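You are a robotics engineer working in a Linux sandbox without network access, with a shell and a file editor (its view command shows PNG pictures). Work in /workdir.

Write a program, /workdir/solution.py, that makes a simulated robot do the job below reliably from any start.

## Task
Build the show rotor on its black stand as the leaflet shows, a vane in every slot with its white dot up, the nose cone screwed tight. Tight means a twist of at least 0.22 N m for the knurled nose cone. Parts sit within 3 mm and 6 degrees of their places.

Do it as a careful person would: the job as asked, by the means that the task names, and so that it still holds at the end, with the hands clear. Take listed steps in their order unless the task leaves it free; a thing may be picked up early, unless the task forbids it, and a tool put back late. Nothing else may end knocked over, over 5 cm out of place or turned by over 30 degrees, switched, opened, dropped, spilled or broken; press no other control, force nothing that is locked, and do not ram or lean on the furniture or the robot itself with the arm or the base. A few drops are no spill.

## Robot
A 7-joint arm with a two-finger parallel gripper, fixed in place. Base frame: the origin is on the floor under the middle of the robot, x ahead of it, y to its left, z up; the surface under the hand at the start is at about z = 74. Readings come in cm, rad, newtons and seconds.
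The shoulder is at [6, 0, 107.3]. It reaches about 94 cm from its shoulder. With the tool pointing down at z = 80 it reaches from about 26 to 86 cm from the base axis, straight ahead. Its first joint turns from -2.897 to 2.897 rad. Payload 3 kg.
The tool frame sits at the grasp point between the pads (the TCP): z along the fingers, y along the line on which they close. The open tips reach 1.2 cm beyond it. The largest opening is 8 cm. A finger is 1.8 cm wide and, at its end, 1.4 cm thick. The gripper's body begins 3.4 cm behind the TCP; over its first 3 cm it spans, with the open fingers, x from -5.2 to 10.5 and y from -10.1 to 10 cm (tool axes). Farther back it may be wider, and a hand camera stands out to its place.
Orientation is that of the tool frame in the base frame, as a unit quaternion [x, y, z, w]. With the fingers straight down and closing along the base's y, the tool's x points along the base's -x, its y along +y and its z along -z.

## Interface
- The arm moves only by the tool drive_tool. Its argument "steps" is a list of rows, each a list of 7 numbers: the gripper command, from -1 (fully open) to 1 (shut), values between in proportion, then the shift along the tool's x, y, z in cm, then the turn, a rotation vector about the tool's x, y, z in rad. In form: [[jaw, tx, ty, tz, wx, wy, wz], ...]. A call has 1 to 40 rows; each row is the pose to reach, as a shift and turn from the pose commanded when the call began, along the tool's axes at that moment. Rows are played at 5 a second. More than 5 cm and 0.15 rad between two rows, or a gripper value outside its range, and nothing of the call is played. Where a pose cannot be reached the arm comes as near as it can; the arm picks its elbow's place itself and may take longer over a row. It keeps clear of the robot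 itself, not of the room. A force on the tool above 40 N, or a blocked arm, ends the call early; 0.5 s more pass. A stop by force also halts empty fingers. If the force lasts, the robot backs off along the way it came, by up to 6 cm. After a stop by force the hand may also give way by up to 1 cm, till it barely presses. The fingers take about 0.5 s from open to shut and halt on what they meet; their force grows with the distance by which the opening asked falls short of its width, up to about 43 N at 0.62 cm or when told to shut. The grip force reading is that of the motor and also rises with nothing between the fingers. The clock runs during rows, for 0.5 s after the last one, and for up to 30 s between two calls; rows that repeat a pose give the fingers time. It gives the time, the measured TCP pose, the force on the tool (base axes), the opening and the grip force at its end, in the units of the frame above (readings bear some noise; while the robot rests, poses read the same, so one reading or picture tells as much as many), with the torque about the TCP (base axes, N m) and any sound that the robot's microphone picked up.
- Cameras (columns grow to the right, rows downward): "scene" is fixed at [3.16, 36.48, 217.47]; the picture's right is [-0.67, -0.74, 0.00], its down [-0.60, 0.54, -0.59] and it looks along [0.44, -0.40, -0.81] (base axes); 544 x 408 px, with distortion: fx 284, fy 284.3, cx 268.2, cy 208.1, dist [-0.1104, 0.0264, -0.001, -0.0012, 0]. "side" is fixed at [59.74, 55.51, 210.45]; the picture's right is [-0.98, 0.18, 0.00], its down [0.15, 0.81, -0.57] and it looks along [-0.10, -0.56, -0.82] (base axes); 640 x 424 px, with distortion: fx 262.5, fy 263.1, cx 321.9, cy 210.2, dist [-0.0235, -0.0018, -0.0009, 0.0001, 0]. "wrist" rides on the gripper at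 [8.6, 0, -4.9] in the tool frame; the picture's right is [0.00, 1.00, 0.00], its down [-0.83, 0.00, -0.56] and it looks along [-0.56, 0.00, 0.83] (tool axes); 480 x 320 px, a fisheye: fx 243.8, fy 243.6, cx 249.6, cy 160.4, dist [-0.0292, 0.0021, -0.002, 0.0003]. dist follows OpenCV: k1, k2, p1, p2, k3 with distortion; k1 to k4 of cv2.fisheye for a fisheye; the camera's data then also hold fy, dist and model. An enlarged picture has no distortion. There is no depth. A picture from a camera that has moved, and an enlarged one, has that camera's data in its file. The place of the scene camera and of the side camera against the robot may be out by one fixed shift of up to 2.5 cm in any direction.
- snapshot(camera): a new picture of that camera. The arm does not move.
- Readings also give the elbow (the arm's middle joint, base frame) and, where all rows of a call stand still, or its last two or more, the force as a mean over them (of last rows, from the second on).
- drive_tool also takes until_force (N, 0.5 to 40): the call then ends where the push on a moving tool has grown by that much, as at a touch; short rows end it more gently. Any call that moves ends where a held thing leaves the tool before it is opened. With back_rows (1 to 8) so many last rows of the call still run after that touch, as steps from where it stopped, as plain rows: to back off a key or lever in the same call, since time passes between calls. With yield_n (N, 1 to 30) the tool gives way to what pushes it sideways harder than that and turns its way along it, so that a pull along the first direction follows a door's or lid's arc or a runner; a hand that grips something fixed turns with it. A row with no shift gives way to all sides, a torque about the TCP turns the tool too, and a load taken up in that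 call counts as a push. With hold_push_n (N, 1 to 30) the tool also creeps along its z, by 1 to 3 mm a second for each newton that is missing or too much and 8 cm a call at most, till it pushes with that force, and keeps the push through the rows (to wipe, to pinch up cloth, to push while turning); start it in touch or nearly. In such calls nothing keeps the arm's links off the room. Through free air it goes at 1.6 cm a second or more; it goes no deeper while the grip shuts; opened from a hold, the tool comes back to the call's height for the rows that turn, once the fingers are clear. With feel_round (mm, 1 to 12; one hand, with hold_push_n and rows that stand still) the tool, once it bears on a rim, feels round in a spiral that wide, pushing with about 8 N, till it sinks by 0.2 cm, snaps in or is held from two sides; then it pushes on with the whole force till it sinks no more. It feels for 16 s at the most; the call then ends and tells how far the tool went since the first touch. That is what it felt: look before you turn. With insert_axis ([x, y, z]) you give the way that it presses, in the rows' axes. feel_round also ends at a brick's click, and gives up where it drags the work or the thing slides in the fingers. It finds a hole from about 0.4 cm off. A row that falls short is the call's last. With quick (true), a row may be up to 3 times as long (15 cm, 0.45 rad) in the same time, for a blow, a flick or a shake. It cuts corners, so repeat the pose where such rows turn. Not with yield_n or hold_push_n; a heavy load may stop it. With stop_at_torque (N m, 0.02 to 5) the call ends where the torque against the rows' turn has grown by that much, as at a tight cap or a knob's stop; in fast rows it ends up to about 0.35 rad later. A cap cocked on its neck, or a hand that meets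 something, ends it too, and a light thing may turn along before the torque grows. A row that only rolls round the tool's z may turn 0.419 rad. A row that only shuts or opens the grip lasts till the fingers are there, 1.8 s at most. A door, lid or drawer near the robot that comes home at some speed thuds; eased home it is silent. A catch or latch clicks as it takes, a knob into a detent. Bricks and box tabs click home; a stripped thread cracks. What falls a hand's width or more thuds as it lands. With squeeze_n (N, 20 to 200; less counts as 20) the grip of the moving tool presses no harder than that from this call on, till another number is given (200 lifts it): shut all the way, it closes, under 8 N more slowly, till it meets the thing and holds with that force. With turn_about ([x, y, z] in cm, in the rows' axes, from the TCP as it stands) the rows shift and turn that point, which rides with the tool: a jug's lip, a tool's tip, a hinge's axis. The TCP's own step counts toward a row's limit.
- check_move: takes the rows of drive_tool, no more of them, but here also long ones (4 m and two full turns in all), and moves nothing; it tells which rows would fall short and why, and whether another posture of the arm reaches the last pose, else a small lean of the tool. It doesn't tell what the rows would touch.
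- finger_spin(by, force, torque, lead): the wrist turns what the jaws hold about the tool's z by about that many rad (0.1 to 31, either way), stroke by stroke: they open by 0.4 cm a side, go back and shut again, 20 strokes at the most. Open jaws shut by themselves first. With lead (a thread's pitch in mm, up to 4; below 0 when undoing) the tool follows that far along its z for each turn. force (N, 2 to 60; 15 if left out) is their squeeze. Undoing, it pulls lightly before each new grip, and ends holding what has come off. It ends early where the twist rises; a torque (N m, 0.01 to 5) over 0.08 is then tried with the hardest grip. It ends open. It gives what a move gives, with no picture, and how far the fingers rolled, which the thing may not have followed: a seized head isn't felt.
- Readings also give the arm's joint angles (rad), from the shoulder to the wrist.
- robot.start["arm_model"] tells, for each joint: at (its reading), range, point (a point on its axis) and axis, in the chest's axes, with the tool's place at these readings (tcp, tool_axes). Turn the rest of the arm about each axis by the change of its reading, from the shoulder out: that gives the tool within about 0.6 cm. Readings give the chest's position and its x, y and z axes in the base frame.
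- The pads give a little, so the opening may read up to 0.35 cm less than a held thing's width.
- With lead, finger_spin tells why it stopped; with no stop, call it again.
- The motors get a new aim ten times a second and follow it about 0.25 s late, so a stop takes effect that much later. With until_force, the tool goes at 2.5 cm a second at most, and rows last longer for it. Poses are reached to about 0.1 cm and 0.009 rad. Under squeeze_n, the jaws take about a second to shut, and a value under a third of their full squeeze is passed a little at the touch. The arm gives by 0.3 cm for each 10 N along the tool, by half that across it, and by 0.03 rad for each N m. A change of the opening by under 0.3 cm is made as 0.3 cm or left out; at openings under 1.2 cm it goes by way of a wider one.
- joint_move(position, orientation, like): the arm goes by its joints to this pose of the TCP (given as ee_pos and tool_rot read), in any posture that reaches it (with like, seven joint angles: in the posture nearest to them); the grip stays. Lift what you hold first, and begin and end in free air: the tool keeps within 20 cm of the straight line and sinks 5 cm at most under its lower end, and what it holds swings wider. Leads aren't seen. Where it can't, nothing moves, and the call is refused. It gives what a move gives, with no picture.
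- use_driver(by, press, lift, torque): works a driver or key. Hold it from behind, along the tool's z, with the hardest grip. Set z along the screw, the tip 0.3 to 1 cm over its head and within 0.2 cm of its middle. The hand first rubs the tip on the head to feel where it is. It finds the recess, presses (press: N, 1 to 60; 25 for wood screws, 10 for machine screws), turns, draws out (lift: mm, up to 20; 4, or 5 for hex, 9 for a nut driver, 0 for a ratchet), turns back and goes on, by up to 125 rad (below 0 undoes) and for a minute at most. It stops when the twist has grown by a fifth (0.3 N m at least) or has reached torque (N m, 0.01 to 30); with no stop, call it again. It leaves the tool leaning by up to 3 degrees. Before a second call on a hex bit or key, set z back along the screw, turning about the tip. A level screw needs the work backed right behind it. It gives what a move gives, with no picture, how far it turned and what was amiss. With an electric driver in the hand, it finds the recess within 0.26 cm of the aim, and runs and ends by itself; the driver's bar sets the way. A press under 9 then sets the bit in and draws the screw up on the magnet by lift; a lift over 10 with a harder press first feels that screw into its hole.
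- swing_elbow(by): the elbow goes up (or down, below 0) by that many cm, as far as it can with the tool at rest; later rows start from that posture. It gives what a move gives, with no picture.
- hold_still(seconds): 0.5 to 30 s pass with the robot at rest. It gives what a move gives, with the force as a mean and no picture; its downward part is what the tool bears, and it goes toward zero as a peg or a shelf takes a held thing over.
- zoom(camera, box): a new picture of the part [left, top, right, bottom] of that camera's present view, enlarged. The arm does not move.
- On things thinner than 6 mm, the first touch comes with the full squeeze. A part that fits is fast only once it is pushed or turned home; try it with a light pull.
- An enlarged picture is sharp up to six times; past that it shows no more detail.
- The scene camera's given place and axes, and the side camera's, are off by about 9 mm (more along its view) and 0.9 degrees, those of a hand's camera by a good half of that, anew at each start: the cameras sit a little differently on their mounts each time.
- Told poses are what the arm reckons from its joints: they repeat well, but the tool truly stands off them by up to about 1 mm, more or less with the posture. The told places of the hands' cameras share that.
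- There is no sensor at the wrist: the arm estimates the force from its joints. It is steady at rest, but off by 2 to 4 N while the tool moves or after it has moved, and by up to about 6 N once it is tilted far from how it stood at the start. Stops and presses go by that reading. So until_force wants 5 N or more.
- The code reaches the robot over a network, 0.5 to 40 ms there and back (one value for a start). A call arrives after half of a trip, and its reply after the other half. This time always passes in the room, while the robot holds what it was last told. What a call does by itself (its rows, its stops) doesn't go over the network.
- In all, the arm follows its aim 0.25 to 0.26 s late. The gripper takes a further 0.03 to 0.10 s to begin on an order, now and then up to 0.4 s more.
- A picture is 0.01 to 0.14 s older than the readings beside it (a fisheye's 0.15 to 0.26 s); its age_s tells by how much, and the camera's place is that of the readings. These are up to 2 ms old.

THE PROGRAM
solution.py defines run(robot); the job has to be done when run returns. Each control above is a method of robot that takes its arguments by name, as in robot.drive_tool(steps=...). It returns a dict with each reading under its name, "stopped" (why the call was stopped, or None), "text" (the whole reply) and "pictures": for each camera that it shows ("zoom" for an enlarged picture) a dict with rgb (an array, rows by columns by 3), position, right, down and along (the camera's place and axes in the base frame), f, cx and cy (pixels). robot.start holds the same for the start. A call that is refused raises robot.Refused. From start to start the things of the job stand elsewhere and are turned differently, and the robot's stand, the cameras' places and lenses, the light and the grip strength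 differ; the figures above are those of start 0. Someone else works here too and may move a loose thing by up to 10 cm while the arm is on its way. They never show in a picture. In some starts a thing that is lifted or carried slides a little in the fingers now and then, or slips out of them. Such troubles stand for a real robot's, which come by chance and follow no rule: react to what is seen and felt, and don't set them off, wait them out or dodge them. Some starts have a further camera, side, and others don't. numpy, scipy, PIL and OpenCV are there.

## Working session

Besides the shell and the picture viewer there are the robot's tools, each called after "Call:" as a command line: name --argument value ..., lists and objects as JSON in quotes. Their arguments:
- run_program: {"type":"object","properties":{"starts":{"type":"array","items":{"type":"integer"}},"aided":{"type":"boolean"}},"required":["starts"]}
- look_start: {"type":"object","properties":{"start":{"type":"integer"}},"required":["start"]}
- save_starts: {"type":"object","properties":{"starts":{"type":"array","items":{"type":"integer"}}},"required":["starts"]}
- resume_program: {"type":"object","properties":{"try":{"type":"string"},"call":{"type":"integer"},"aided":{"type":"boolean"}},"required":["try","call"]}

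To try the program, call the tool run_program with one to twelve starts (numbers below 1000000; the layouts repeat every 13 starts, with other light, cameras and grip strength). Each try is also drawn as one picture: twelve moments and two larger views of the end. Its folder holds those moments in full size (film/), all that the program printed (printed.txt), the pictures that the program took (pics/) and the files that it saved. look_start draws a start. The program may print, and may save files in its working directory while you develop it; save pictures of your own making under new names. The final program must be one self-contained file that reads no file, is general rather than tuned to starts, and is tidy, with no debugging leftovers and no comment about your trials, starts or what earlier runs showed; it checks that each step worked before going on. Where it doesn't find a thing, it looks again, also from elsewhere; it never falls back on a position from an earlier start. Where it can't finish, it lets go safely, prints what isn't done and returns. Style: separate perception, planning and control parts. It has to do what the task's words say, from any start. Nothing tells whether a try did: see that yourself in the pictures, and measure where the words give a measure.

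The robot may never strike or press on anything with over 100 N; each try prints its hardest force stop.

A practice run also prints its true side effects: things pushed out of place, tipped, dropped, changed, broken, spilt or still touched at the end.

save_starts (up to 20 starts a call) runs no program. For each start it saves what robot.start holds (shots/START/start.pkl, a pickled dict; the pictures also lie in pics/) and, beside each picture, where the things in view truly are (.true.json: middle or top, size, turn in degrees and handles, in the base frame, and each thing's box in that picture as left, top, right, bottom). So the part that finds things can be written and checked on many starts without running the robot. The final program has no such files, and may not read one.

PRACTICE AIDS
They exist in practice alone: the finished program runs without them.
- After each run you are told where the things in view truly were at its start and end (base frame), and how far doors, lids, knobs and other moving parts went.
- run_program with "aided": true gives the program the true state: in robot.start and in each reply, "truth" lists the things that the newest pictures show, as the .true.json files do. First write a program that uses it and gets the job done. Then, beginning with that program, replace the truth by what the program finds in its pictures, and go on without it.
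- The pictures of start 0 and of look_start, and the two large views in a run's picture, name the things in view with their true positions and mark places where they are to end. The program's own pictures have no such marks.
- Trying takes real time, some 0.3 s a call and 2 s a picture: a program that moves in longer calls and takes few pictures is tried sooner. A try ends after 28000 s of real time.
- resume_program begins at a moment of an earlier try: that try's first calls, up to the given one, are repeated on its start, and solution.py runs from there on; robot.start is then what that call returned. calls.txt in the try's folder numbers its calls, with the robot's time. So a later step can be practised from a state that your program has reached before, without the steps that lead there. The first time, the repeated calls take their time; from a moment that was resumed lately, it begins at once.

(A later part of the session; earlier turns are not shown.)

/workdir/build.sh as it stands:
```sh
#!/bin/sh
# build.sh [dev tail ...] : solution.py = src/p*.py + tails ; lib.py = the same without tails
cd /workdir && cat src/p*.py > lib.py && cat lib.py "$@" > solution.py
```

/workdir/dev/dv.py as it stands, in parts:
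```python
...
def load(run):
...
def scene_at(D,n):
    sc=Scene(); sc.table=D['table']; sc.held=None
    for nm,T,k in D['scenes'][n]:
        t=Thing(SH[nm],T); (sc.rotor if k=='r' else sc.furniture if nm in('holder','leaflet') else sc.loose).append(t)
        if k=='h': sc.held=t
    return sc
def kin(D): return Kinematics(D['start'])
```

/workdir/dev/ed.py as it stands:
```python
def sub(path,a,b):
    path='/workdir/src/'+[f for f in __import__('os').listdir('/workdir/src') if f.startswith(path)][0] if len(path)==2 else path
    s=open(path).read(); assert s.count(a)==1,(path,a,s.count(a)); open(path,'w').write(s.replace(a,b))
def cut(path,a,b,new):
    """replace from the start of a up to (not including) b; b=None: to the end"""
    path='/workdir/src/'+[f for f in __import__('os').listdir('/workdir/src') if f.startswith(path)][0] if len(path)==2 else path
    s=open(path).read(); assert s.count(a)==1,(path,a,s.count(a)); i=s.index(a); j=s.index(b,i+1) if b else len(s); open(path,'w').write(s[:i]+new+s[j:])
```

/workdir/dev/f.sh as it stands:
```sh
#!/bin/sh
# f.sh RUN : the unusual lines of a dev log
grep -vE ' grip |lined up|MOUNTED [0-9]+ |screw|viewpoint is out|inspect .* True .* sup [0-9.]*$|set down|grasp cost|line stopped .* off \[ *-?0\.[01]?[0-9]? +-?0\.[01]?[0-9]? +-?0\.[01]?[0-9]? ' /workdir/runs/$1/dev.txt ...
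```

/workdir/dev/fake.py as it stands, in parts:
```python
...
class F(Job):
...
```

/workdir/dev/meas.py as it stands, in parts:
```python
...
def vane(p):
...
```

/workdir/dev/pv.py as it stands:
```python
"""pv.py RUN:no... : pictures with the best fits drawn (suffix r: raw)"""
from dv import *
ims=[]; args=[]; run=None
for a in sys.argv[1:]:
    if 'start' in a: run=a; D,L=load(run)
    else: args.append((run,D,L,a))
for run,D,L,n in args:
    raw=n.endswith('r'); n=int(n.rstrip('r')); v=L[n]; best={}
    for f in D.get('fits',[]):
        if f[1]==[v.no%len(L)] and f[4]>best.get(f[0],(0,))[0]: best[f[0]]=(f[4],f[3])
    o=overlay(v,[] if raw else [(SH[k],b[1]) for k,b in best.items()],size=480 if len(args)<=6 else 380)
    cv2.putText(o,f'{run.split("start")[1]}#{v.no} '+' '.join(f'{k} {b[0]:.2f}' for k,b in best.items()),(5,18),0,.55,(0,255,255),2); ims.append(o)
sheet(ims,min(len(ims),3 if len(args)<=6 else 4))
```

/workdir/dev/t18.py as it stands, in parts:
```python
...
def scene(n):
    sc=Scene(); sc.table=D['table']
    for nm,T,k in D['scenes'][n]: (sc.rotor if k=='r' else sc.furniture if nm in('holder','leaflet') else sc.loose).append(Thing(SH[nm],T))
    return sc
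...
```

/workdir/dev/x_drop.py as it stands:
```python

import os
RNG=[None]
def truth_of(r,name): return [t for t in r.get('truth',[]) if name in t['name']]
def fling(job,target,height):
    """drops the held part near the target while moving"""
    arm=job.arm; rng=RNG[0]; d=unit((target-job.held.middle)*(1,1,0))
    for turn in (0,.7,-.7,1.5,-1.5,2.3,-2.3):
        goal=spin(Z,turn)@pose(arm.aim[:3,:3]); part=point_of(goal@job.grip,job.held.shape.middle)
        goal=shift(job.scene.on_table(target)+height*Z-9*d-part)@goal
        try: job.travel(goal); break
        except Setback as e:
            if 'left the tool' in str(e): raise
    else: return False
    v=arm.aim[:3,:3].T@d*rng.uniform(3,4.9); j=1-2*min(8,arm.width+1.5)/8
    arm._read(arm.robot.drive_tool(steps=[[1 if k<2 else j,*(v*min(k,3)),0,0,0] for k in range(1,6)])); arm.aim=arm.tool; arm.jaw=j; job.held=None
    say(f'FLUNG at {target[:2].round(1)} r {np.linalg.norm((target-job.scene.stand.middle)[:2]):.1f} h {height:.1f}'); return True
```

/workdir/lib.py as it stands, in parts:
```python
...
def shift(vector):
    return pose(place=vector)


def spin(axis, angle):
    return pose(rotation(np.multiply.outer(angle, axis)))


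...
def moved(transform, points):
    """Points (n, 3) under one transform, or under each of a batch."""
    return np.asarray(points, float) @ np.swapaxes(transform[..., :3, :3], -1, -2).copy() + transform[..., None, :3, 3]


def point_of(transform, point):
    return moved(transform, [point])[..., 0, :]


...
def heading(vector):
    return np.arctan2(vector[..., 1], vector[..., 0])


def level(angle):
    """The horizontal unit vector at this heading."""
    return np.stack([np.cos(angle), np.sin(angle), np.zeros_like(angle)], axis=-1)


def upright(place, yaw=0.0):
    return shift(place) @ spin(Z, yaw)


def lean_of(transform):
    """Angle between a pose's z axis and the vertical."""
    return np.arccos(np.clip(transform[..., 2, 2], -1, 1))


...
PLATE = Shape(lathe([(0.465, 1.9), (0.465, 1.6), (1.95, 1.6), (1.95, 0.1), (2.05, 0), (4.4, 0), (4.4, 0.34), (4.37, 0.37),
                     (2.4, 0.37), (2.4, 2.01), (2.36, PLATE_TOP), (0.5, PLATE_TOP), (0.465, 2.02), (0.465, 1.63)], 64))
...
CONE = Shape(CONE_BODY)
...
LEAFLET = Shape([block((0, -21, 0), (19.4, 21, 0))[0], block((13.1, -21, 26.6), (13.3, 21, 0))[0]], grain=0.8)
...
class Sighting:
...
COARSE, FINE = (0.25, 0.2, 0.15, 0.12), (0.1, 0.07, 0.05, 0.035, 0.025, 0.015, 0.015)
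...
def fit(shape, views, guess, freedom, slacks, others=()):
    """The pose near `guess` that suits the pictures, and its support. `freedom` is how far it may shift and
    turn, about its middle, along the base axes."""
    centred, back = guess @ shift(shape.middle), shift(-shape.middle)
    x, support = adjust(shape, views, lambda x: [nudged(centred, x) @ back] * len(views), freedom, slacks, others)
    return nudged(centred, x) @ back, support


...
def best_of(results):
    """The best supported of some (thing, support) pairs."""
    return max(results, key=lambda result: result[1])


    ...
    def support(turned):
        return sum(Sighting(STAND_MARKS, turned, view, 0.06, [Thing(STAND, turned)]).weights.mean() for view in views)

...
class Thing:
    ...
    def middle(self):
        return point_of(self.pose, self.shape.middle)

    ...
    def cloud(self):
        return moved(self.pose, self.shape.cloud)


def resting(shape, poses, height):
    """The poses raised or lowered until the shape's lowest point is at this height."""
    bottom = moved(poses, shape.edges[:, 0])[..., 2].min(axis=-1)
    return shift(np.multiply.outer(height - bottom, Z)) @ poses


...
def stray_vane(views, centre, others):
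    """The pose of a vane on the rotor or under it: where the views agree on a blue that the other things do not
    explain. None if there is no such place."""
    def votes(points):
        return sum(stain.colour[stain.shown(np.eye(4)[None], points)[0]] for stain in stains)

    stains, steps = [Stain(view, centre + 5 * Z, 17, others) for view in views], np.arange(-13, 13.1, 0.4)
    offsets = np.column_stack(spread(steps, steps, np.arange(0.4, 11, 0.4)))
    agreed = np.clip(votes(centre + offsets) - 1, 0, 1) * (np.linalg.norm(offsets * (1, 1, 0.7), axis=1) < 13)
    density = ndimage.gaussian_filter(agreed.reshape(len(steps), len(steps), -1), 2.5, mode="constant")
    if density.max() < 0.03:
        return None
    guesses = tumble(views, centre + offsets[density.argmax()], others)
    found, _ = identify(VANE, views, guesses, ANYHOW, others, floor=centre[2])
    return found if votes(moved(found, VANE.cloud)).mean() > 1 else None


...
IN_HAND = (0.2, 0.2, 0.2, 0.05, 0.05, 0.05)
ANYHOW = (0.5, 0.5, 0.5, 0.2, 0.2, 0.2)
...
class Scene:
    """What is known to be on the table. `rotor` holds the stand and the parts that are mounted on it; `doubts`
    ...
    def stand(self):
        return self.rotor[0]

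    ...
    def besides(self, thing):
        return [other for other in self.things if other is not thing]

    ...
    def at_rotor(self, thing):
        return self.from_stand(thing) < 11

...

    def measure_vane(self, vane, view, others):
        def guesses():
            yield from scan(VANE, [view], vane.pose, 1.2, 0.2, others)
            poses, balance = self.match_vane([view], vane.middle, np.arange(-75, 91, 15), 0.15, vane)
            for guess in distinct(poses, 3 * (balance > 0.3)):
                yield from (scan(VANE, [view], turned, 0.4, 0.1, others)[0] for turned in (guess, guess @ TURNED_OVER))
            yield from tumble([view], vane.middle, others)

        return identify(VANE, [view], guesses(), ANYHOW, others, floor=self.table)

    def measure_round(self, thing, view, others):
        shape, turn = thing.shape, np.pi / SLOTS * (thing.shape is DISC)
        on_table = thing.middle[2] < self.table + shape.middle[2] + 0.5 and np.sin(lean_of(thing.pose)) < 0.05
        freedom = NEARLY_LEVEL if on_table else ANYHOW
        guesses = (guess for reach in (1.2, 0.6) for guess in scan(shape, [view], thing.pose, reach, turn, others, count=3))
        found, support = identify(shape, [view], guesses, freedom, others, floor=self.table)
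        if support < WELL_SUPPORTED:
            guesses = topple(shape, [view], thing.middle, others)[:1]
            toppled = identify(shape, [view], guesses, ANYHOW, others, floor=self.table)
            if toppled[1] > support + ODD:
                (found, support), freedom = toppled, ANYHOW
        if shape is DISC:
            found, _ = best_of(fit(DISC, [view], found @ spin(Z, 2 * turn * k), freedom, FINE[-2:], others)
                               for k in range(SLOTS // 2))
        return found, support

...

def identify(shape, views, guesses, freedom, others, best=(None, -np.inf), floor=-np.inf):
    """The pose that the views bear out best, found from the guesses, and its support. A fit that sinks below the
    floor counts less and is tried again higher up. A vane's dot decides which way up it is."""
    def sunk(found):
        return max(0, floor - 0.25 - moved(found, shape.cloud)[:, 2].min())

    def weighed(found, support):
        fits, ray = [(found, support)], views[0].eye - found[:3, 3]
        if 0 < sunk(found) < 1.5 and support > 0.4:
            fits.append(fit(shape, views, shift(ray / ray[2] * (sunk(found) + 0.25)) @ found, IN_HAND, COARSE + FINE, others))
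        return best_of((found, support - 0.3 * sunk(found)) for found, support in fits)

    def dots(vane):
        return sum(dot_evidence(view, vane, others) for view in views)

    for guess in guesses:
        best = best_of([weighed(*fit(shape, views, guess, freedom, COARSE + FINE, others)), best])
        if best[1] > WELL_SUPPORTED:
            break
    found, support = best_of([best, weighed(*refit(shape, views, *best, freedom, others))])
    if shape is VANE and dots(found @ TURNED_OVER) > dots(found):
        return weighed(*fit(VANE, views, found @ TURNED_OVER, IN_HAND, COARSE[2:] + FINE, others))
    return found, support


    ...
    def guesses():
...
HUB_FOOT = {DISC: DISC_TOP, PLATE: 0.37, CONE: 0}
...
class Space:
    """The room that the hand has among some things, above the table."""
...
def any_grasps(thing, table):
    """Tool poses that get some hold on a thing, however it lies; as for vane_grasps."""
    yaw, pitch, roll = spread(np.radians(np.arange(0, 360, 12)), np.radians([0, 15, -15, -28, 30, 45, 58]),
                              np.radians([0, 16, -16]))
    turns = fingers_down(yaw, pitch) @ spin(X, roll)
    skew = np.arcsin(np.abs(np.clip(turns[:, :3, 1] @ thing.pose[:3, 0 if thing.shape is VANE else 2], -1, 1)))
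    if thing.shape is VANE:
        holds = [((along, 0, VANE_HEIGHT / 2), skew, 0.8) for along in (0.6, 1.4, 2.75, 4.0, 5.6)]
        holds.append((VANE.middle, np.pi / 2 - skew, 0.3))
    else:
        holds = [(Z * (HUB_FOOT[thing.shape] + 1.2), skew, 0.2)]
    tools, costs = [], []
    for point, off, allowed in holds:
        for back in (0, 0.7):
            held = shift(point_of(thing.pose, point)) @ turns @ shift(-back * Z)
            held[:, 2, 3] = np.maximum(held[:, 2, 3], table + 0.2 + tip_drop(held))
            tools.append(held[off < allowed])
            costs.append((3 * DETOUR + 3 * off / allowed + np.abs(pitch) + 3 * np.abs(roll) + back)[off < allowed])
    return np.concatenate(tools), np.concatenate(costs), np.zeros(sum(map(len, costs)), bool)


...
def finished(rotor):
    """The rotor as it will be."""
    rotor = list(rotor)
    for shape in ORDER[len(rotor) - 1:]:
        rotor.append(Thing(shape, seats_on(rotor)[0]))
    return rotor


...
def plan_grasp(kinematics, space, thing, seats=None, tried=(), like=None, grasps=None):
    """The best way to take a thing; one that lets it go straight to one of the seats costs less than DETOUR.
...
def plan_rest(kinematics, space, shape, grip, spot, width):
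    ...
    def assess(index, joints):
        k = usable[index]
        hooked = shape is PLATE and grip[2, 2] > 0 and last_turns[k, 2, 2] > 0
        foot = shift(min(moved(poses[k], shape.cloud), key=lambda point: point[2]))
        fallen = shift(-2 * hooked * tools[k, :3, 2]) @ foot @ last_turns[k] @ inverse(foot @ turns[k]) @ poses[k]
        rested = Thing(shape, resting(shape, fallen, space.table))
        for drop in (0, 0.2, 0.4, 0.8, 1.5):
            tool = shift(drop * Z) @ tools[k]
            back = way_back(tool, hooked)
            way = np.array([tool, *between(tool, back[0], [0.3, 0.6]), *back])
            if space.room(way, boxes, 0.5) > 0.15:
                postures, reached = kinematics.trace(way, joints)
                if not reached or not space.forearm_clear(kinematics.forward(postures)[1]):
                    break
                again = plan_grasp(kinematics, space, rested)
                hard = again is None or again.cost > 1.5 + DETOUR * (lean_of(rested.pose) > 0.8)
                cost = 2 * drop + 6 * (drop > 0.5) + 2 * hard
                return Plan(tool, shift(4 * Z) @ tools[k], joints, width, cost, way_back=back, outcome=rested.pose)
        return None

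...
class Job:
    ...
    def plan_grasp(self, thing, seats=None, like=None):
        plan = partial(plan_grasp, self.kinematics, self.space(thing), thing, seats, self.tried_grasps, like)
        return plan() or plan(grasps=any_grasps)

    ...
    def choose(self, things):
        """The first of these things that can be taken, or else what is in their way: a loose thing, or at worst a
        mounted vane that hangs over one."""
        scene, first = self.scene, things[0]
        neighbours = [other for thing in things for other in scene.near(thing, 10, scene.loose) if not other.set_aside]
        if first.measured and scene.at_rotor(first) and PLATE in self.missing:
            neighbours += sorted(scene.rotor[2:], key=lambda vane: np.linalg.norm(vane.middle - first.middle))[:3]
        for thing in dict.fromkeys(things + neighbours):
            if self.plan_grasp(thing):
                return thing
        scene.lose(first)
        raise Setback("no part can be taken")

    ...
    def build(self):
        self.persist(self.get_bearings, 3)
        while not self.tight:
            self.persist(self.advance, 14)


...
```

View /workdir/v.png

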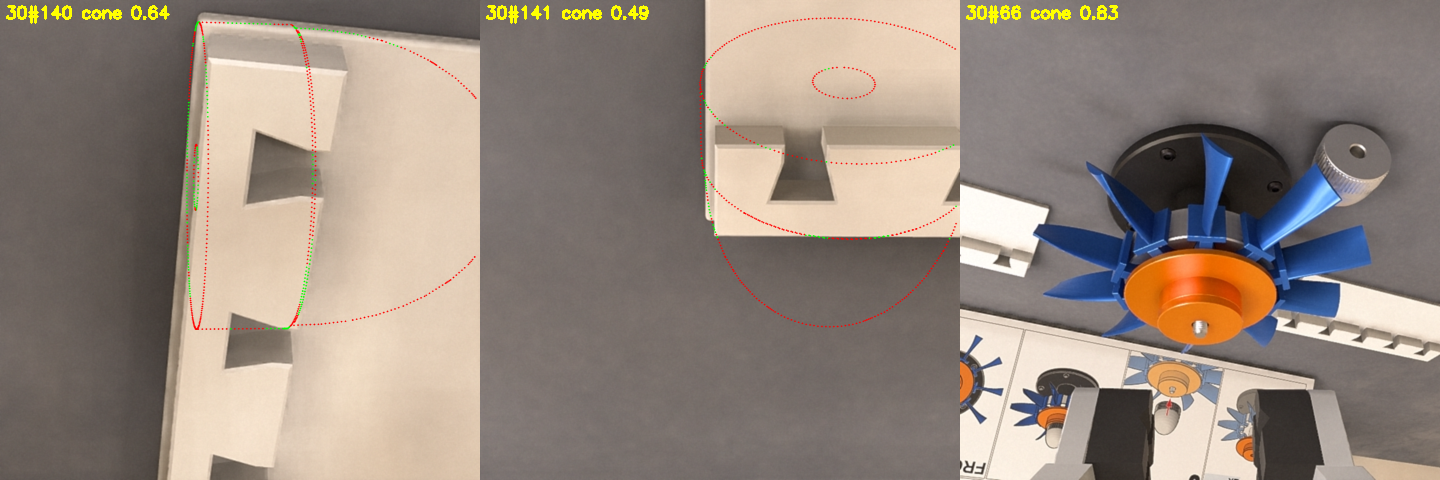

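```bash
cd /workdir && PYTHONPATH=dev:$PYTHONPATH python3 - <<'EOF'
from ed import *
sub('p5','shift(-2 * hooked * tools[k, :3, 2])','shift(2.2 * hooked * tools[k, :3, 2])')
sub('p5','''        holds = [(Z * (HUB_FOOT[thing.shape] + 1.2), skew, 0.2)]
''','''        holds = [(Z * (HUB_FOOT[thing.shape] + 1.2), skew, 0.2)] + [(1.7 * Z, 1 + skew, 2.6)] * (thing.shape is CONE)
''')
cut('p4','def identify(','    def dots(vane):','''def identify(shape, views, guesses, freedom, others, best=(None, -np.inf), bed=(-np.inf, np.inf)):
    """The pose that the views bear out best, found from the guesses, and its support. A fit whose lowest point is
    not within the heights of its bed counts less, and is tried again there. A vane's dot decides which way is up."""
    def astray(found):
        bottom = moved(found, shape.cloud)[:, 2].min()
        return np.clip(bottom, bed[0] - 0.25, bed[1] + 0.6) - bottom

    def weighed(found, support):
        fits, ray, rise = [(found, support)], views[0].eye - found[:3, 3], astray(found)
        if 0 < abs(rise) < 1.5 and support > 0.4:
            guess = shift(ray / ray[2] * (rise + 0.25 * np.sign(rise))) @ found
            fits.append(fit(shape, views, guess, IN_HAND, COARSE + FINE, others))
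        return best_of((found, support - 0.3 * abs(astray(found))) for found, support in fits)

''')
sub('p4','ANYHOW, others, floor=centre[2])','ANYHOW, others, bed=(centre[2], np.inf))')
sub('p4','''        return identify(VANE, [view], guesses(), ANYHOW, others, floor=self.table)''','''        return identify(VANE, [view], guesses(), ANYHOW, others, bed=self.bed(vane))''')
sub('p4','''freedom, others, floor=self.table)
        if support''','''freedom, others, bed=self.bed(thing))
        if support''')
sub('p4','''guesses, ANYHOW, others, floor=self.table)''','''guesses, ANYHOW, others, bed=self.bed(thing))''')
sub('p4','''    def measure_vane(self''','''    def bed(self, thing):
        """The heights between which a thing can rest: the table's, and that of whatever may be under it."""
        tops = [other.cloud[:, 2].max() for other in self.besides(thing) if other.shape is not LEAFLET
                and np.linalg.norm((other.middle - thing.middle)[:2]) < other.shape.radius + thing.shape.radius + 2]
        return self.table, max(tops, default=self.table)

    def measure_vane(self''')
EOF
./build.sh; grep -n "floor" src/*.py; cat > dev/t52.py <<'EOF'
"""grasps for a cone lying under the finished rotor"""
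from dv import *
import collections
rng=np.random.default_rng(int(sys.argv[1]))
for run in sys.argv[2:]:
    D,L=load(run); K=kin(D); sc=scene_at(D,14); sc.rotor=finished(sc.rotor[:1])[:-1]; sc.loose=[]; res=[]
    for k in range(16):
        for _ in range(200):
            r,a,yaw=rng.uniform(7.5,11),rng.uniform(0,6.3),rng.uniform(0,6.3)
            T=resting(CONE,upright(sc.stand.middle+r*level(np.array(a)),yaw)@spin(X,np.radians(rng.choice([99,99,99,0])))@shift(-CONE.middle),sc.table)
            if cKDTree(np.vstack([o.cloud for o in sc.things])).query(moved(T,CONE.cloud))[0].min()>0.12 and moved(T,CONE.cloud)[:,2].min()>sc.table-.1: break
        c=Thing(CONE,T,True); sp=Space(sc.things,sc.table); t0=time.time()
        g=plan_grasp(K,sp,c) or plan_grasp(K,sp,c,grasps=any_grasps)
        res.append(f'{g.cost:.0f}' if g else f'[NO r{r:.1f} a{(np.degrees(a-heading(sc.stand.middle-K.shoulder))+180)%360-180:.0f} y{np.degrees(yaw-a)%180:.0f} lean{np.degrees(lean_of(T)):.0f}]')
    print(run,sc.stand.middle[:2].round(),' '.join(res),flush=True)
EOF
cd dev; (timeout 560 python3 t52.py 1 021_start26 021_start27 021_start28 > /tmp/a.txt 2>&1 &); timeout 560 python3 t52.py 2 021_start29 021_start30 021_start31; sleep 5; cat /tmp/a.txt
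```

```text
021_start29 [57. 16.] 18 16 20 [NO r9.3 a-55 y138 lean0] 10 4 [NO r8.9 a169 y28 lean99] [NO r9.0 a-55 y79 lean0] 16 15 3 9 [NO r9.1 a159 y48 lean99] [NO r9.3 a-39 y113 lean99] 18 16
021_start30 [57. 21.] [NO r8.5 a-48 y129 lean99] 8 [NO r8.8 a167 y173 lean99] 9 4 18 14 17 [NO r9.7 a9 y61 lean99] [NO r10.4 a175 y89 lean99] [NO r10.9 a-164 y131 lean99] [NO r8.2 a176 y86 lean99] 14 [NO r8.4 a-151 y79 lean0] 15 15
021_start31 [58. 16.] 15 15 15 2 17 [NO r8.3 a10 y62 lean99] 4 15 2 [NO r8.4 a-13 y138 lean99] 15 18 13 [NO r8.8 a15 y23 lean99] 13 4
021_start26 [58. 16.] [NO r9.3 a-34 y69 lean0] 18 [NO r8.9 a-179 y172 lean0] 4 9 [NO r8.2 a78 y176 lean99] [NO r8.5 a158 y179 lean99] [NO r10.0 a178 y85 lean0] [NO r8.1 a-27 y16 lean99] 9 [NO r10.7 a-3 y177 lean0] 15 16 3 12 16
021_start27 [51. 45.] [NO r8.5 a-43 y51 lean99] 15 15 [NO r9.6 a-36 y54 lean99] 15 [NO r8.4 a-128 y159 lean99] 17 [NO r8.1 a98 y39 lean99] [NO r9.0 a-7 y10 lean99] 16 15 [NO r8.7 a151 y55 lean0] [NO r8.4 a47 y114 lean0] [NO r8.4 a-130 y156 lean0] 17 [NO r9.1 a166 y91 lean99]
```

```bash
cd /workdir && PYTHONPATH=dev:$PYTHONPATH python3 - <<'EOF'
from ed import *
sub('p7','''        """The first of these things that can be taken, or else what is in their way: a loose thing, or at worst a
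        mounted vane that hangs over one."""''','''        """The first of these things that can be taken, or else what is in their way: a loose thing, or at worst a
        mounted vane that hangs over one, or the plate that locks that vane."""''')
sub('p7','''        if first.measured and scene.at_rotor(first) and PLATE in self.missing:
            neighbours += sorted(scene.rotor[2:], key=lambda vane: np.linalg.norm(vane.middle - first.middle))[:3]
''','''        if first.measured and scene.at_rotor(first):
            free = scene.rotor[2:] if PLATE in self.missing else scene.rotor[-1:]
            neighbours += sorted(free, key=lambda part: np.linalg.norm(part.middle - first.middle))[:3]
''')
EOF
./build.sh; cat > dev/t53.py <<'EOF'
"""whole-job planning with the cone lying under the finished rotor"""
import sys; A=sys.argv[1:]; sys.argv=['x','0','0']
exec(open('fake.py').read())
rng=np.random.default_rng(int(A[0]))
for run in A[1:]:
    D,load_=load(run)
    for k in range(5):
        N=collections.Counter(); job=F(D,14); sc=job.scene; sc.rotor=finished(sc.rotor[:1])[:-1]; sc.loose=[]
        for _ in range(200):
            r,a,yaw=rng.uniform(7.5,9.5),rng.uniform(0,6.3),rng.uniform(0,6.3)
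            T=resting(CONE,upright(sc.stand.middle+r*level(np.array(a)),yaw)@spin(X,np.radians(rng.choice([99,99,99,0])))@shift(-CONE.middle),sc.table)
            if cKDTree(np.vstack([o.cloud for o in sc.things])).query(moved(T,CONE.cloud))[0].min()>0.12: break
        sc.loose=[Thing(CONE,T,True)]; o=io.StringIO(); t0=time.time()
        try:
            with contextlib.redirect_stdout(o): job.build()
            res='ok'
        except Setback as e: res=f'FAILED {len(job.missing)}'
        print(run,f'r{r:.1f}',res,dict(N),dict(collections.Counter(l[9:50] for l in o.getvalue().split('\n') if l)),'%.0fs'%(time.time()-t0),flush=True)
EOF
cd dev; (timeout 560 python3 t53.py 1 021_start26 021_start27 > /tmp/a.txt 2>&1 &); timeout 560 python3 t53.py 2 021_start29 021_start30 2>&1 | tail -12; sleep 20; tail -12 /tmp/a.txt
```

```text
021_start29 r8.0 ok {'swing': 23, 'inspect': 7, 'pick': 7} {} 54s
021_start29 r8.8 ok {'swing': 35, 'inspect': 10, 'pick': 10} {} 68s
021_start29 r8.9 ok {'swing': 12, 'inspect': 3, 'pick': 3} {} 6s
021_start29 r8.9 ok {'swing': 27, 'inspect': 8, 'pick': 8} {} 51s
021_start29 r9.2 ok {'swing': 12, 'inspect': 3, 'pick': 3} {} 21s
021_start30 r9.2 ok {'swing': 23, 'inspect': 6, 'pick': 6} {} 44s
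021_start30 r7.9 ok {'swing': 35, 'inspect': 9, 'pick': 9} {} 31s
021_start30 r9.4 ok {'swing': 40, 'inspect': 9, 'pick': 9} {} 24s
021_start30 r8.7 ok {'swing': 30, 'inspect': 8, 'pick': 8} {} 29s
021_start30 r8.5 ok {'swing': 33, 'inspect': 8, 'pick': 8} {} 34s
021_start26 r8.5 ok {'swing': 26, 'inspect': 8, 'pick': 8} {} 52s
021_start26 r8.6 ok {'swing': 26, 'inspect': 8, 'pick': 8} {} 57s
021_start26 r8.4 ok {'swing': 23, 'inspect': 6, 'pick': 6} {} 51s
021_start26 r8.1 ok {'swing': 32, 'inspect': 9, 'pick': 9} {} 76s
021_start26 r8.7 ok {'swing': 12, 'inspect': 3, 'pick': 3} {} 4s
021_start27 r9.3 ok {'swing': 30, 'inspect': 8, 'pick': 8} {} 41s
021_start27 r8.9 ok {'swing': 6, 'inspect': 2, 'pick': 2} {} 12s
021_start27 r9.1 ok {'swing': 27, 'inspect': 7, 'pick': 7} {} 25s
021_start27 r8.4 ok {'swing': 31, 'inspect': 8, 'pick': 8} {} 33s
021_start27 r9.3 ok {'swing': 13, 'inspect': 3, 'pick': 3} {} 12s
```

```bash
cd /workdir && cat > /tmp/force.py <<'EOF'

_pg=Job.plan_grasp; FORCE=[True]
def _plan_grasp(self,thing,seats=None,like=None):
    if thing.shape is CONE and FORCE[0] and self.scene.at_rotor(thing):
        if len(self.scene.rotor)>=12: return None
        FORCE[0]=False
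    return _pg(self,thing,seats,like)
Job.plan_grasp=_plan_grasp
EOF
python3 dev/mkres.py 021_start30 13 "{CONE:[('f',9,15,0),('f',9.5,14,0),('f',10,14,0)]}" 7 /tmp/force.py
```

```text
resume 021_start30 call 344
```

Call:
resume_program --try "021_start30" --call 344 --aided true

```text
start 30: the program ran to its end; ended at 957 s after 192 calls; force stops 0; side effects: none; picture: runs/032_start30/film.png
truly, at the start (base frame, cm): slotted rotor disc middle [49.8, 55.3, 76.1], turned 172.0 degrees; locking plate middle [55.8, 35.1, 75.0], turned -88.0 degrees; rotor vane middle [74.4, 39.2, 75.2], turned 80.0 degrees; rotor vane middle [74.7, 25.6, 75.2], turned -112.0 degrees; rotor vane middle [75.5, 55.9, 75.2], turned 66.0 degrees; rotor vane middle [65.2, 36.8, 75.6], turned -52.0 degrees; rotor vane middle [63.4, 24.6, 75.2], turned 129.0 degrees; rotor vane middle [73.6, 1.4, 75.2], turned -137.0 degrees; rotor vane middle [66.5, -15.4, 75.2], turned -101.0 degrees; rotor vane middle [55.2, 0.7, 75.2], turned -57.0 degrees; rotor vane middle [60.9, -4.9, 75.4], turned 100.0 degrees; rotor vane middle [75.1, 10.9, 75.2], turned -87.0 degrees; knurled nose cone middle [47.5, 22.1, 76.1], turned -129.0 degrees
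truly, at the end (base frame, cm): slotted rotor disc middle [57.5, 21.0, 81.1], turned 91.0 degrees; locking plate middle [57.5, 20.9, 82.8], turned -159.0 degrees; rotor vane middle [57.4, 27.6, 80.5], turned 91.0 degrees; rotor vane middle [61.4, 15.8, 80.5], turned -53.0 degrees; rotor vane middle [53.7, 15.6, 80.5], turned -125.0 degrees; rotor vane middle [57.6, 14.4, 80.5], turned -89.0 degrees; rotor vane middle [61.2, 26.4, 80.5], turned 55.0 degrees; rotor vane middle [53.5, 26.2, 80.5], turned 127.0 degrees; rotor vane middle [51.3, 18.8, 80.5], turned -161.0 degrees; rotor vane middle [63.7, 23.1, 80.5], turned 19.0 degrees; rotor vane middle [51.2, 22.9, 80.5], turned 163.0 degrees; rotor vane middle [63.8, 19.1, 80.5], turned -17.0 degrees; knurled nose cone middle [57.5, 21.0, 85.9], turned -116.0 degrees; vane holder middle [65.9, 2.4, 74.7], turned -92.0 degrees; vane holder middle [66.1, 41.4, 74.7], turned -90.0 degrees; show rotor leaflet middle [88.5, 22.3, 87.3], turned -91.0 degrees
Setback: flung.
Setback: flung.
Setback: flung.
The rotor is built and its nose cone is tight.
```

```bash
cd /workdir; dev/f.sh 032_start30; grep -c MOUNTED runs/032_start30/dev.txt; grep -E "inspect|MOUNTED" runs/032_start30/dev.txt | cut -c1-100
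```

```text
[477] FLUNG at [49.1 24.4] r 9.0 h 15.0
[477] !! #1 flung <mount lower carry2 carry> 0.74
[514] survey #11 c(46,24)
[514] truth knurled nose cone [45.5 24. 76.1] tilt 0 yaw 150.0 r 12.4 err 0.3
[523] #12 inspect cone True 45.46 24.10 73.99 2.0 1.1 6.8 sup 0.58>0.85(57)
[550] after let go [([36.5, 24.2, 76.1], 0)]
[563] FLUNG at [48.1 19.6] r 9.5 h 14.0
[563] !! #16 flung <mount lower carry2 carry> 0.74
[599] survey #26 c(44,20)
[599] truth knurled nose cone [44.5 19.9 76.1] tilt 0 yaw -51.0 r 13.0 err 0.2
[647] FLUNG at [47.8 18.8] r 10.0 h 14.0
[647] !! #28 flung <mount lower carry2 carry> 0.80
[682] survey #38 c(43,9)
[682] truth knurled nose cone [43. 9.2 75.9] tilt 99 yaw 7.0 r 18.7 err 0.2
[717] #39 inspect cone True 42.86 7.11 75.96 -99.9 -4.7 1.0 sup 0.34>0.81(59)
[740] after let go [([36.7, 24.0, 75.9], 99)]
[765] after let go [([37.6, 25.6, 76.1], 0)]
[784] line  5:  changed by off [ 0.02 0.06 0.86 0. -0. 0. ] F [-1.2 -0.1 1.3]
7
[467]  #0 inspect cone True 36.50 24.12 73.89 0.2 0.3 -76.9 sup 0.84
[483]  #2 MOUNTED 13 NO sup 0.16>0.69(13)
[483]  #2 MOUNTED 13 NO sup 0.16>0.69(26)
[523]  #12 inspect cone True 45.46 24.10 73.99 2.0 1.1 6.8 sup 0.58>0.85(57)
[553]  #15 inspect cone True 36.58 24.11 73.91 -0.0 -0.4 37.8 sup 0.83
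[569]  #17 MOUNTED 13 NO sup 0.10>0.69(12)
[569]  #17 MOUNTED 13 NO sup 0.10>0.70(25)
[635]  #27 inspect cone True 44.51 19.70 73.96 0.0 -0.4 -5.9 sup 0.82
[653]  #29 MOUNTED 13 NO sup 0.10>0.69(9)
[653]  #29 MOUNTED 13 NO sup 0.10>0.69(22)
[717]  #39 inspect cone True 42.86 7.11 75.96 -99.9 -4.7 1.0 sup 0.34>0.81(59)
[745]  #42 inspect cone True 36.76 25.93 76.09 -97.7 -0.6 177.5 sup 0.78
[770]  #45 inspect cone True 37.68 25.78 73.98 -0.4 0.1 158.9 sup 0.84
[954]  #50 MOUNTED 13 yes sup 0.81
```

```bash
cd /workdir && cat >> /tmp/force.py <<'EOF'
_ar=Scene.at_rotor
def _at(self,thing):
    if thing.shape is CONE and FORCE[0]: thing.measured=True; return True
    return _ar(self,thing)
Scene.at_rotor=_at
_fs=Scene.from_stand
Scene.from_stand=lambda s,t: 10 if t.shape is CONE and FORCE[0] else _fs(s,t)
EOF
python3 dev/mkres.py 021_start30 13 "{}" 7 /tmp/force.py; cd dev; python3 - <<'EOF'
from dv import *
D,L=load('032_start30')
for n in (2,17,29):
    fs=[f for f in D['fits'] if f[1]==[n] and f[0]=='cone']; g=fs[0][2]
    print(n,[(round(f[4],2),round(float(np.linalg.norm(point_of(f[3],CONE.middle)-point_of(g,CONE.middle))),2)) for f in sorted(fs,key=lambda f:-f[4])[:6]])
EOF
cd ..; python3 dev/pv.py 032_start30 2 17 29
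```

```text
resume 021_start30 call 344
2 [(np.float64(0.69), 1.28), (np.float64(0.67), 1.3), (np.float64(0.65), 1.29), (np.float64(0.62), 1.22), (np.float64(0.6), 1.25), (np.float64(0.59), 1.37)]
17 [(np.float64(0.7), 1.28), (np.float64(0.69), 1.33), (np.float64(0.68), 1.29), (np.float64(0.68), 1.19), (np.float64(0.66), 1.22), (np.float64(0.66), 1.29)]
29 [(np.float64(0.69), 1.34), (np.float64(0.67), 1.36), (np.float64(0.66), 2.05), (np.float64(0.64), 1.21), (np.float64(0.64), 1.82), (np.float64(0.63), 1.82)]
```

View /workdir/v.png

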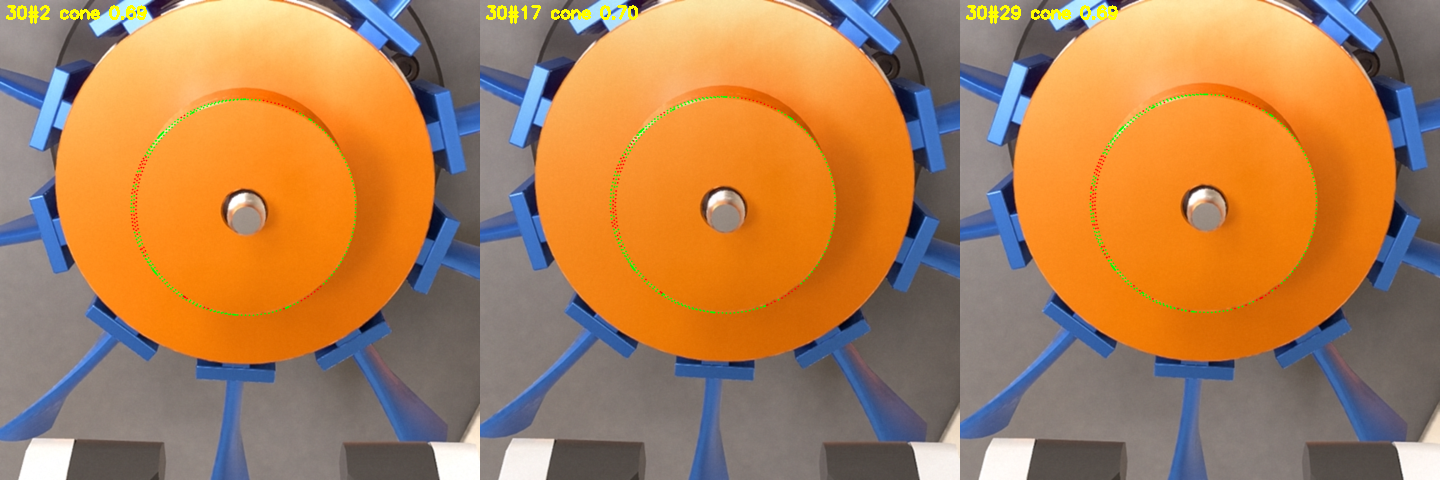

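Call:
resume_program --try "021_start30" --call 344 --aided true

```text
start 30: the program ran to its end; ended at 825 s after 139 calls; force stops 0; side effects: none; picture: runs/033_start30/film.png
truly, at the start (base frame, cm): slotted rotor disc middle [49.8, 55.3, 76.1], turned 172.0 degrees; locking plate middle [55.8, 35.1, 75.0], turned -88.0 degrees; rotor vane middle [74.4, 39.2, 75.2], turned 80.0 degrees; rotor vane middle [74.7, 25.6, 75.2], turned -112.0 degrees; rotor vane middle [75.5, 55.9, 75.2], turned 66.0 degrees; rotor vane middle [65.2, 36.8, 75.6], turned -52.0 degrees; rotor vane middle [63.4, 24.6, 75.2], turned 129.0 degrees; rotor vane middle [73.6, 1.4, 75.2], turned -137.0 degrees; rotor vane middle [66.5, -15.4, 75.2], turned -101.0 degrees; rotor vane middle [55.2, 0.7, 75.2], turned -57.0 degrees; rotor vane middle [60.9, -4.9, 75.4], turned 100.0 degrees; rotor vane middle [75.1, 10.9, 75.2], turned -87.0 degrees; knurled nose cone middle [47.5, 22.1, 76.1], turned -129.0 degrees
truly, at the end (base frame, cm): slotted rotor disc middle [57.5, 21.0, 81.1], turned 90.0 degrees; locking plate middle [57.5, 21.0, 82.8], turned 105.0 degrees; rotor vane middle [57.5, 27.6, 80.5], turned 90.0 degrees; rotor vane middle [61.3, 15.7, 80.5], turned -55.0 degrees; rotor vane middle [53.6, 15.8, 80.5], turned -126.0 degrees; rotor vane middle [57.4, 14.5, 80.5], turned -91.0 degrees; rotor vane middle [61.4, 26.3, 80.5], turned 54.0 degrees; rotor vane middle [53.7, 26.4, 80.5], turned 126.0 degrees; rotor vane middle [51.2, 19.0, 80.5], turned -162.0 degrees; rotor vane middle [63.7, 23.0, 80.5], turned 18.0 degrees; rotor vane middle [51.3, 23.1, 80.5], turned 162.0 degrees; rotor vane middle [63.7, 19.0, 80.5], turned -18.0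 degrees; knurled nose cone middle [57.5, 21.0, 85.9], turned -11.0 degrees; vane holder middle [65.9, 2.4, 74.7], turned -92.0 degrees; vane holder middle [66.1, 41.4, 74.7], turned -90.0 degrees; show rotor leaflet middle [88.5, 22.3, 87.3], turned -91.0 degrees
Setback: the arm did not arrive (stopped in row 4: the held thing left the tool).
The rotor is built and its nose cone is tight.
```

```bash
cd /workdir; dev/f.sh 033_start30; grep -E "inspect|MOUNTED" runs/033_start30/dev.txt | cut -c1-100; ./build.sh dev/hooks.py
```

```text
[486] after let go [([42.5, 36.1, 75.0], 0)]
[520] line  4: the held thing left the tool; th off [-0.05 -0. -0.27 -0. -0. 0. ] F [0.8 0.4 0.8]
[520] !! #6 the arm did not arrive ( 4: the held thing left the tool) <pick withdraw expect> 0.82
[548] survey #16 v(44,4) p(42,36) c(36,24)
[628] after let go [([57.5, 21.0, 82.8], 0)]
[644] line  6:  changed by off [ 0.08 0.05 0.72 0. -0. -0.01] F [ 0.1 -0.5 3. ]
[466]  #0 inspect plate True 57.55 20.95 81.65 -0.3 -0.2 -73.1 sup 0.82
[493]  #3 inspect vane True 54.18 22.01 79.34 0.8 3.9 163.1 sup 0.77
[513]  #6 inspect cone True 36.53 24.18 73.98 0.3 0.5 -80.3 sup 0.82
[524]  #7 MOUNTED 11 NO sup 0.20>0.20(13)
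[581]  #17 inspect vane True 40.87 3.98 73.93 0.2 1.7 7.0 sup 0.71
[603]  #23 MOUNTED 11 yes sup 0.78
[608]  #24 inspect plate True 42.55 36.12 73.98 -0.3 0.0 0.5 sup 0.79
[628]  #29 MOUNTED 12 yes sup 0.80
[631]  #30 inspect cone True 36.58 24.12 74.02 0.3 -0.2 4.7 sup 0.84
[822]  #35 MOUNTED 13 yes sup 0.82
```

```bash
cd /workdir && cp -r src src_bak_1430 && awk 'length>120{print FILENAME":"FNR": "length}' src/p*.py | wc -l; awk 'length>120{print substr(FILENAME,5,2)":"FNR":"$0}' src/p*.py; python3 - <<'EOF'
import ast,re
src=open('/workdir/lib.py').read(); t=ast.parse(src)
names=set()
for n in ast.walk(t):
    if isinstance(n,(ast.FunctionDef,ast.ClassDef)): names.add(n.name)
    if isinstance(n,ast.Name) and isinstance(n.ctx,ast.Store): names.add(n.id)
    if isinstance(n,ast.Attribute) and isinstance(n.ctx,ast.Store): names.add(n.attr)
    if isinstance(n,ast.alias): names.add(n.asname or n.name)
print([n for n in names if len(re.findall(r'\b'+n+r'\b',src))<2])
for f in ast.walk(t):
    if isinstance(f,ast.FunctionDef):
        st={n.id for n in ast.walk(f) if isinstance(n,ast.Name) and isinstance(n.ctx,ast.Store)}|{a.arg for a in f.args.args}
        ld={n.id for n in ast.walk(f) if isinstance(n,ast.Name) and isinstance(n.ctx,ast.Load)}
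        if st-ld-{'_','self'}: print(f.name,st-ld)
EOF
```

```text
22
p2:173:PLATE = Shape(lathe([(0.465, 1.9), (0.465, 1.6), (1.95, 1.6), (1.95, 0.1), (2.05, 0), (4.4, 0), (4.4, 0.34), (4.37, 0.37),
p4:43:    around = cv2.morphologyEx(light, cv2.MORPH_OPEN, cv2.getStructuringElement(cv2.MORPH_ELLIPSE, [int(4.5 * cm) | 1] * 2))
p4:323:            leads.append((place, 0.15 + max((merit for at, merit in leads if np.linalg.norm(at - place) < 2), default=0)))
p4:343:            clear = [view for view in views if unscreened(view, moved(shift(place), shape.cloud[::20]), others).mean() > 0.6]
p4:355:            poses, balance = slide(shape, found @ spin(Z, turns), views, paleness, self.furniture, found[:3, 3], reach, cell)
p4:396:            at = stray_vane(views, self.on_table(self.stand.middle), self.rotor + self.near(self.stand, 24, self.loose) + found)
p4:421:                best = (thing, 1) if support > 0.55 else best_of([best, self.find_round(shape, views, centre, 55, True)])
p4:453:        guesses = (guess for reach in (1.2, 0.6) for guess in scan(shape, [view], thing.pose, reach, turn, others, count=3))
p4:467:        found, support = (self.measure_vane if thing.shape is VANE else self.measure_round)(thing, view, self.near(thing, 8))
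p4:510:    return len(seen_edges(shape, supposed, view, 0.2, others)[0]) < 0.35 * len(seen_edges(shape, supposed, view, 0.2, ())[0])
p4:532:    found, support = identify(shape, [view], guesses() if support < WELL_SUPPORTED else (), ANYHOW, others, (found, support))
p5:93:        cost = 0.4 * np.abs(swing) + 2 * np.maximum(0, [0.35 - leeway, 0.9 - q[:, 3], 0.25 - np.abs(q[:, 5])]).sum(axis=0)
p5:219:    return (thing.pose if lean > 0.05 else shift(thing.pose[:3, 3])) @ tools, 4 * np.abs(pitch), np.zeros(len(tools), bool)
p5:328:        slots = rotor[1].pose @ spin(Z, 2 * np.pi * np.arange(SLOTS) / SLOTS) @ shift((SLOT_RADIUS + 0.035, 0, SLOT_FLOOR))
p5:393:            if space.room(way[:1], padded_hand(width), 0.2) > 0.12 and itself.room(way[:1], hand_boxes(width), 0.1) > 0.08:
p5:419:    from_stand, from_arm = (np.linalg.norm((spots - at)[:, :2], axis=1) for at in (scene.stand.middle, kinematics.shoulder))
p5:446:    costs = 4 * np.abs(roll) * (1 + (shape is PLATE)) + 8 * np.abs(tilt) + np.abs(twist) + 0.3 * (1 - np.cos(yaw - yaws[0]))
p5:453:    turns, last_turns, costs = rests(shape, grip, heading(spot - kinematics.shoulder) + np.radians(np.arange(0, 360, 20)))
p7:55:            self.arm.expect(self.arm.swing(self.kinematics.forward(joints[None])[0][0] if goal is None else goal, joints))
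p7:70:        place = self.scene.on_table(self.kinematics.shoulder) + out * level(bearing) + aside * level(bearing + np.pi / 2)
p7:162:        return angle < 0.45 and (distance < 0.5 and angle < 0.05 or self.kinematics.follow([plan.tool], self.arm.joints)[1])
p7:240:        return np.greater(apart(grip @ shift(self.held.shape.middle), self.grip @ shift(self.held.shape.middle)), (0.3, 0.1)).any()
[]
```

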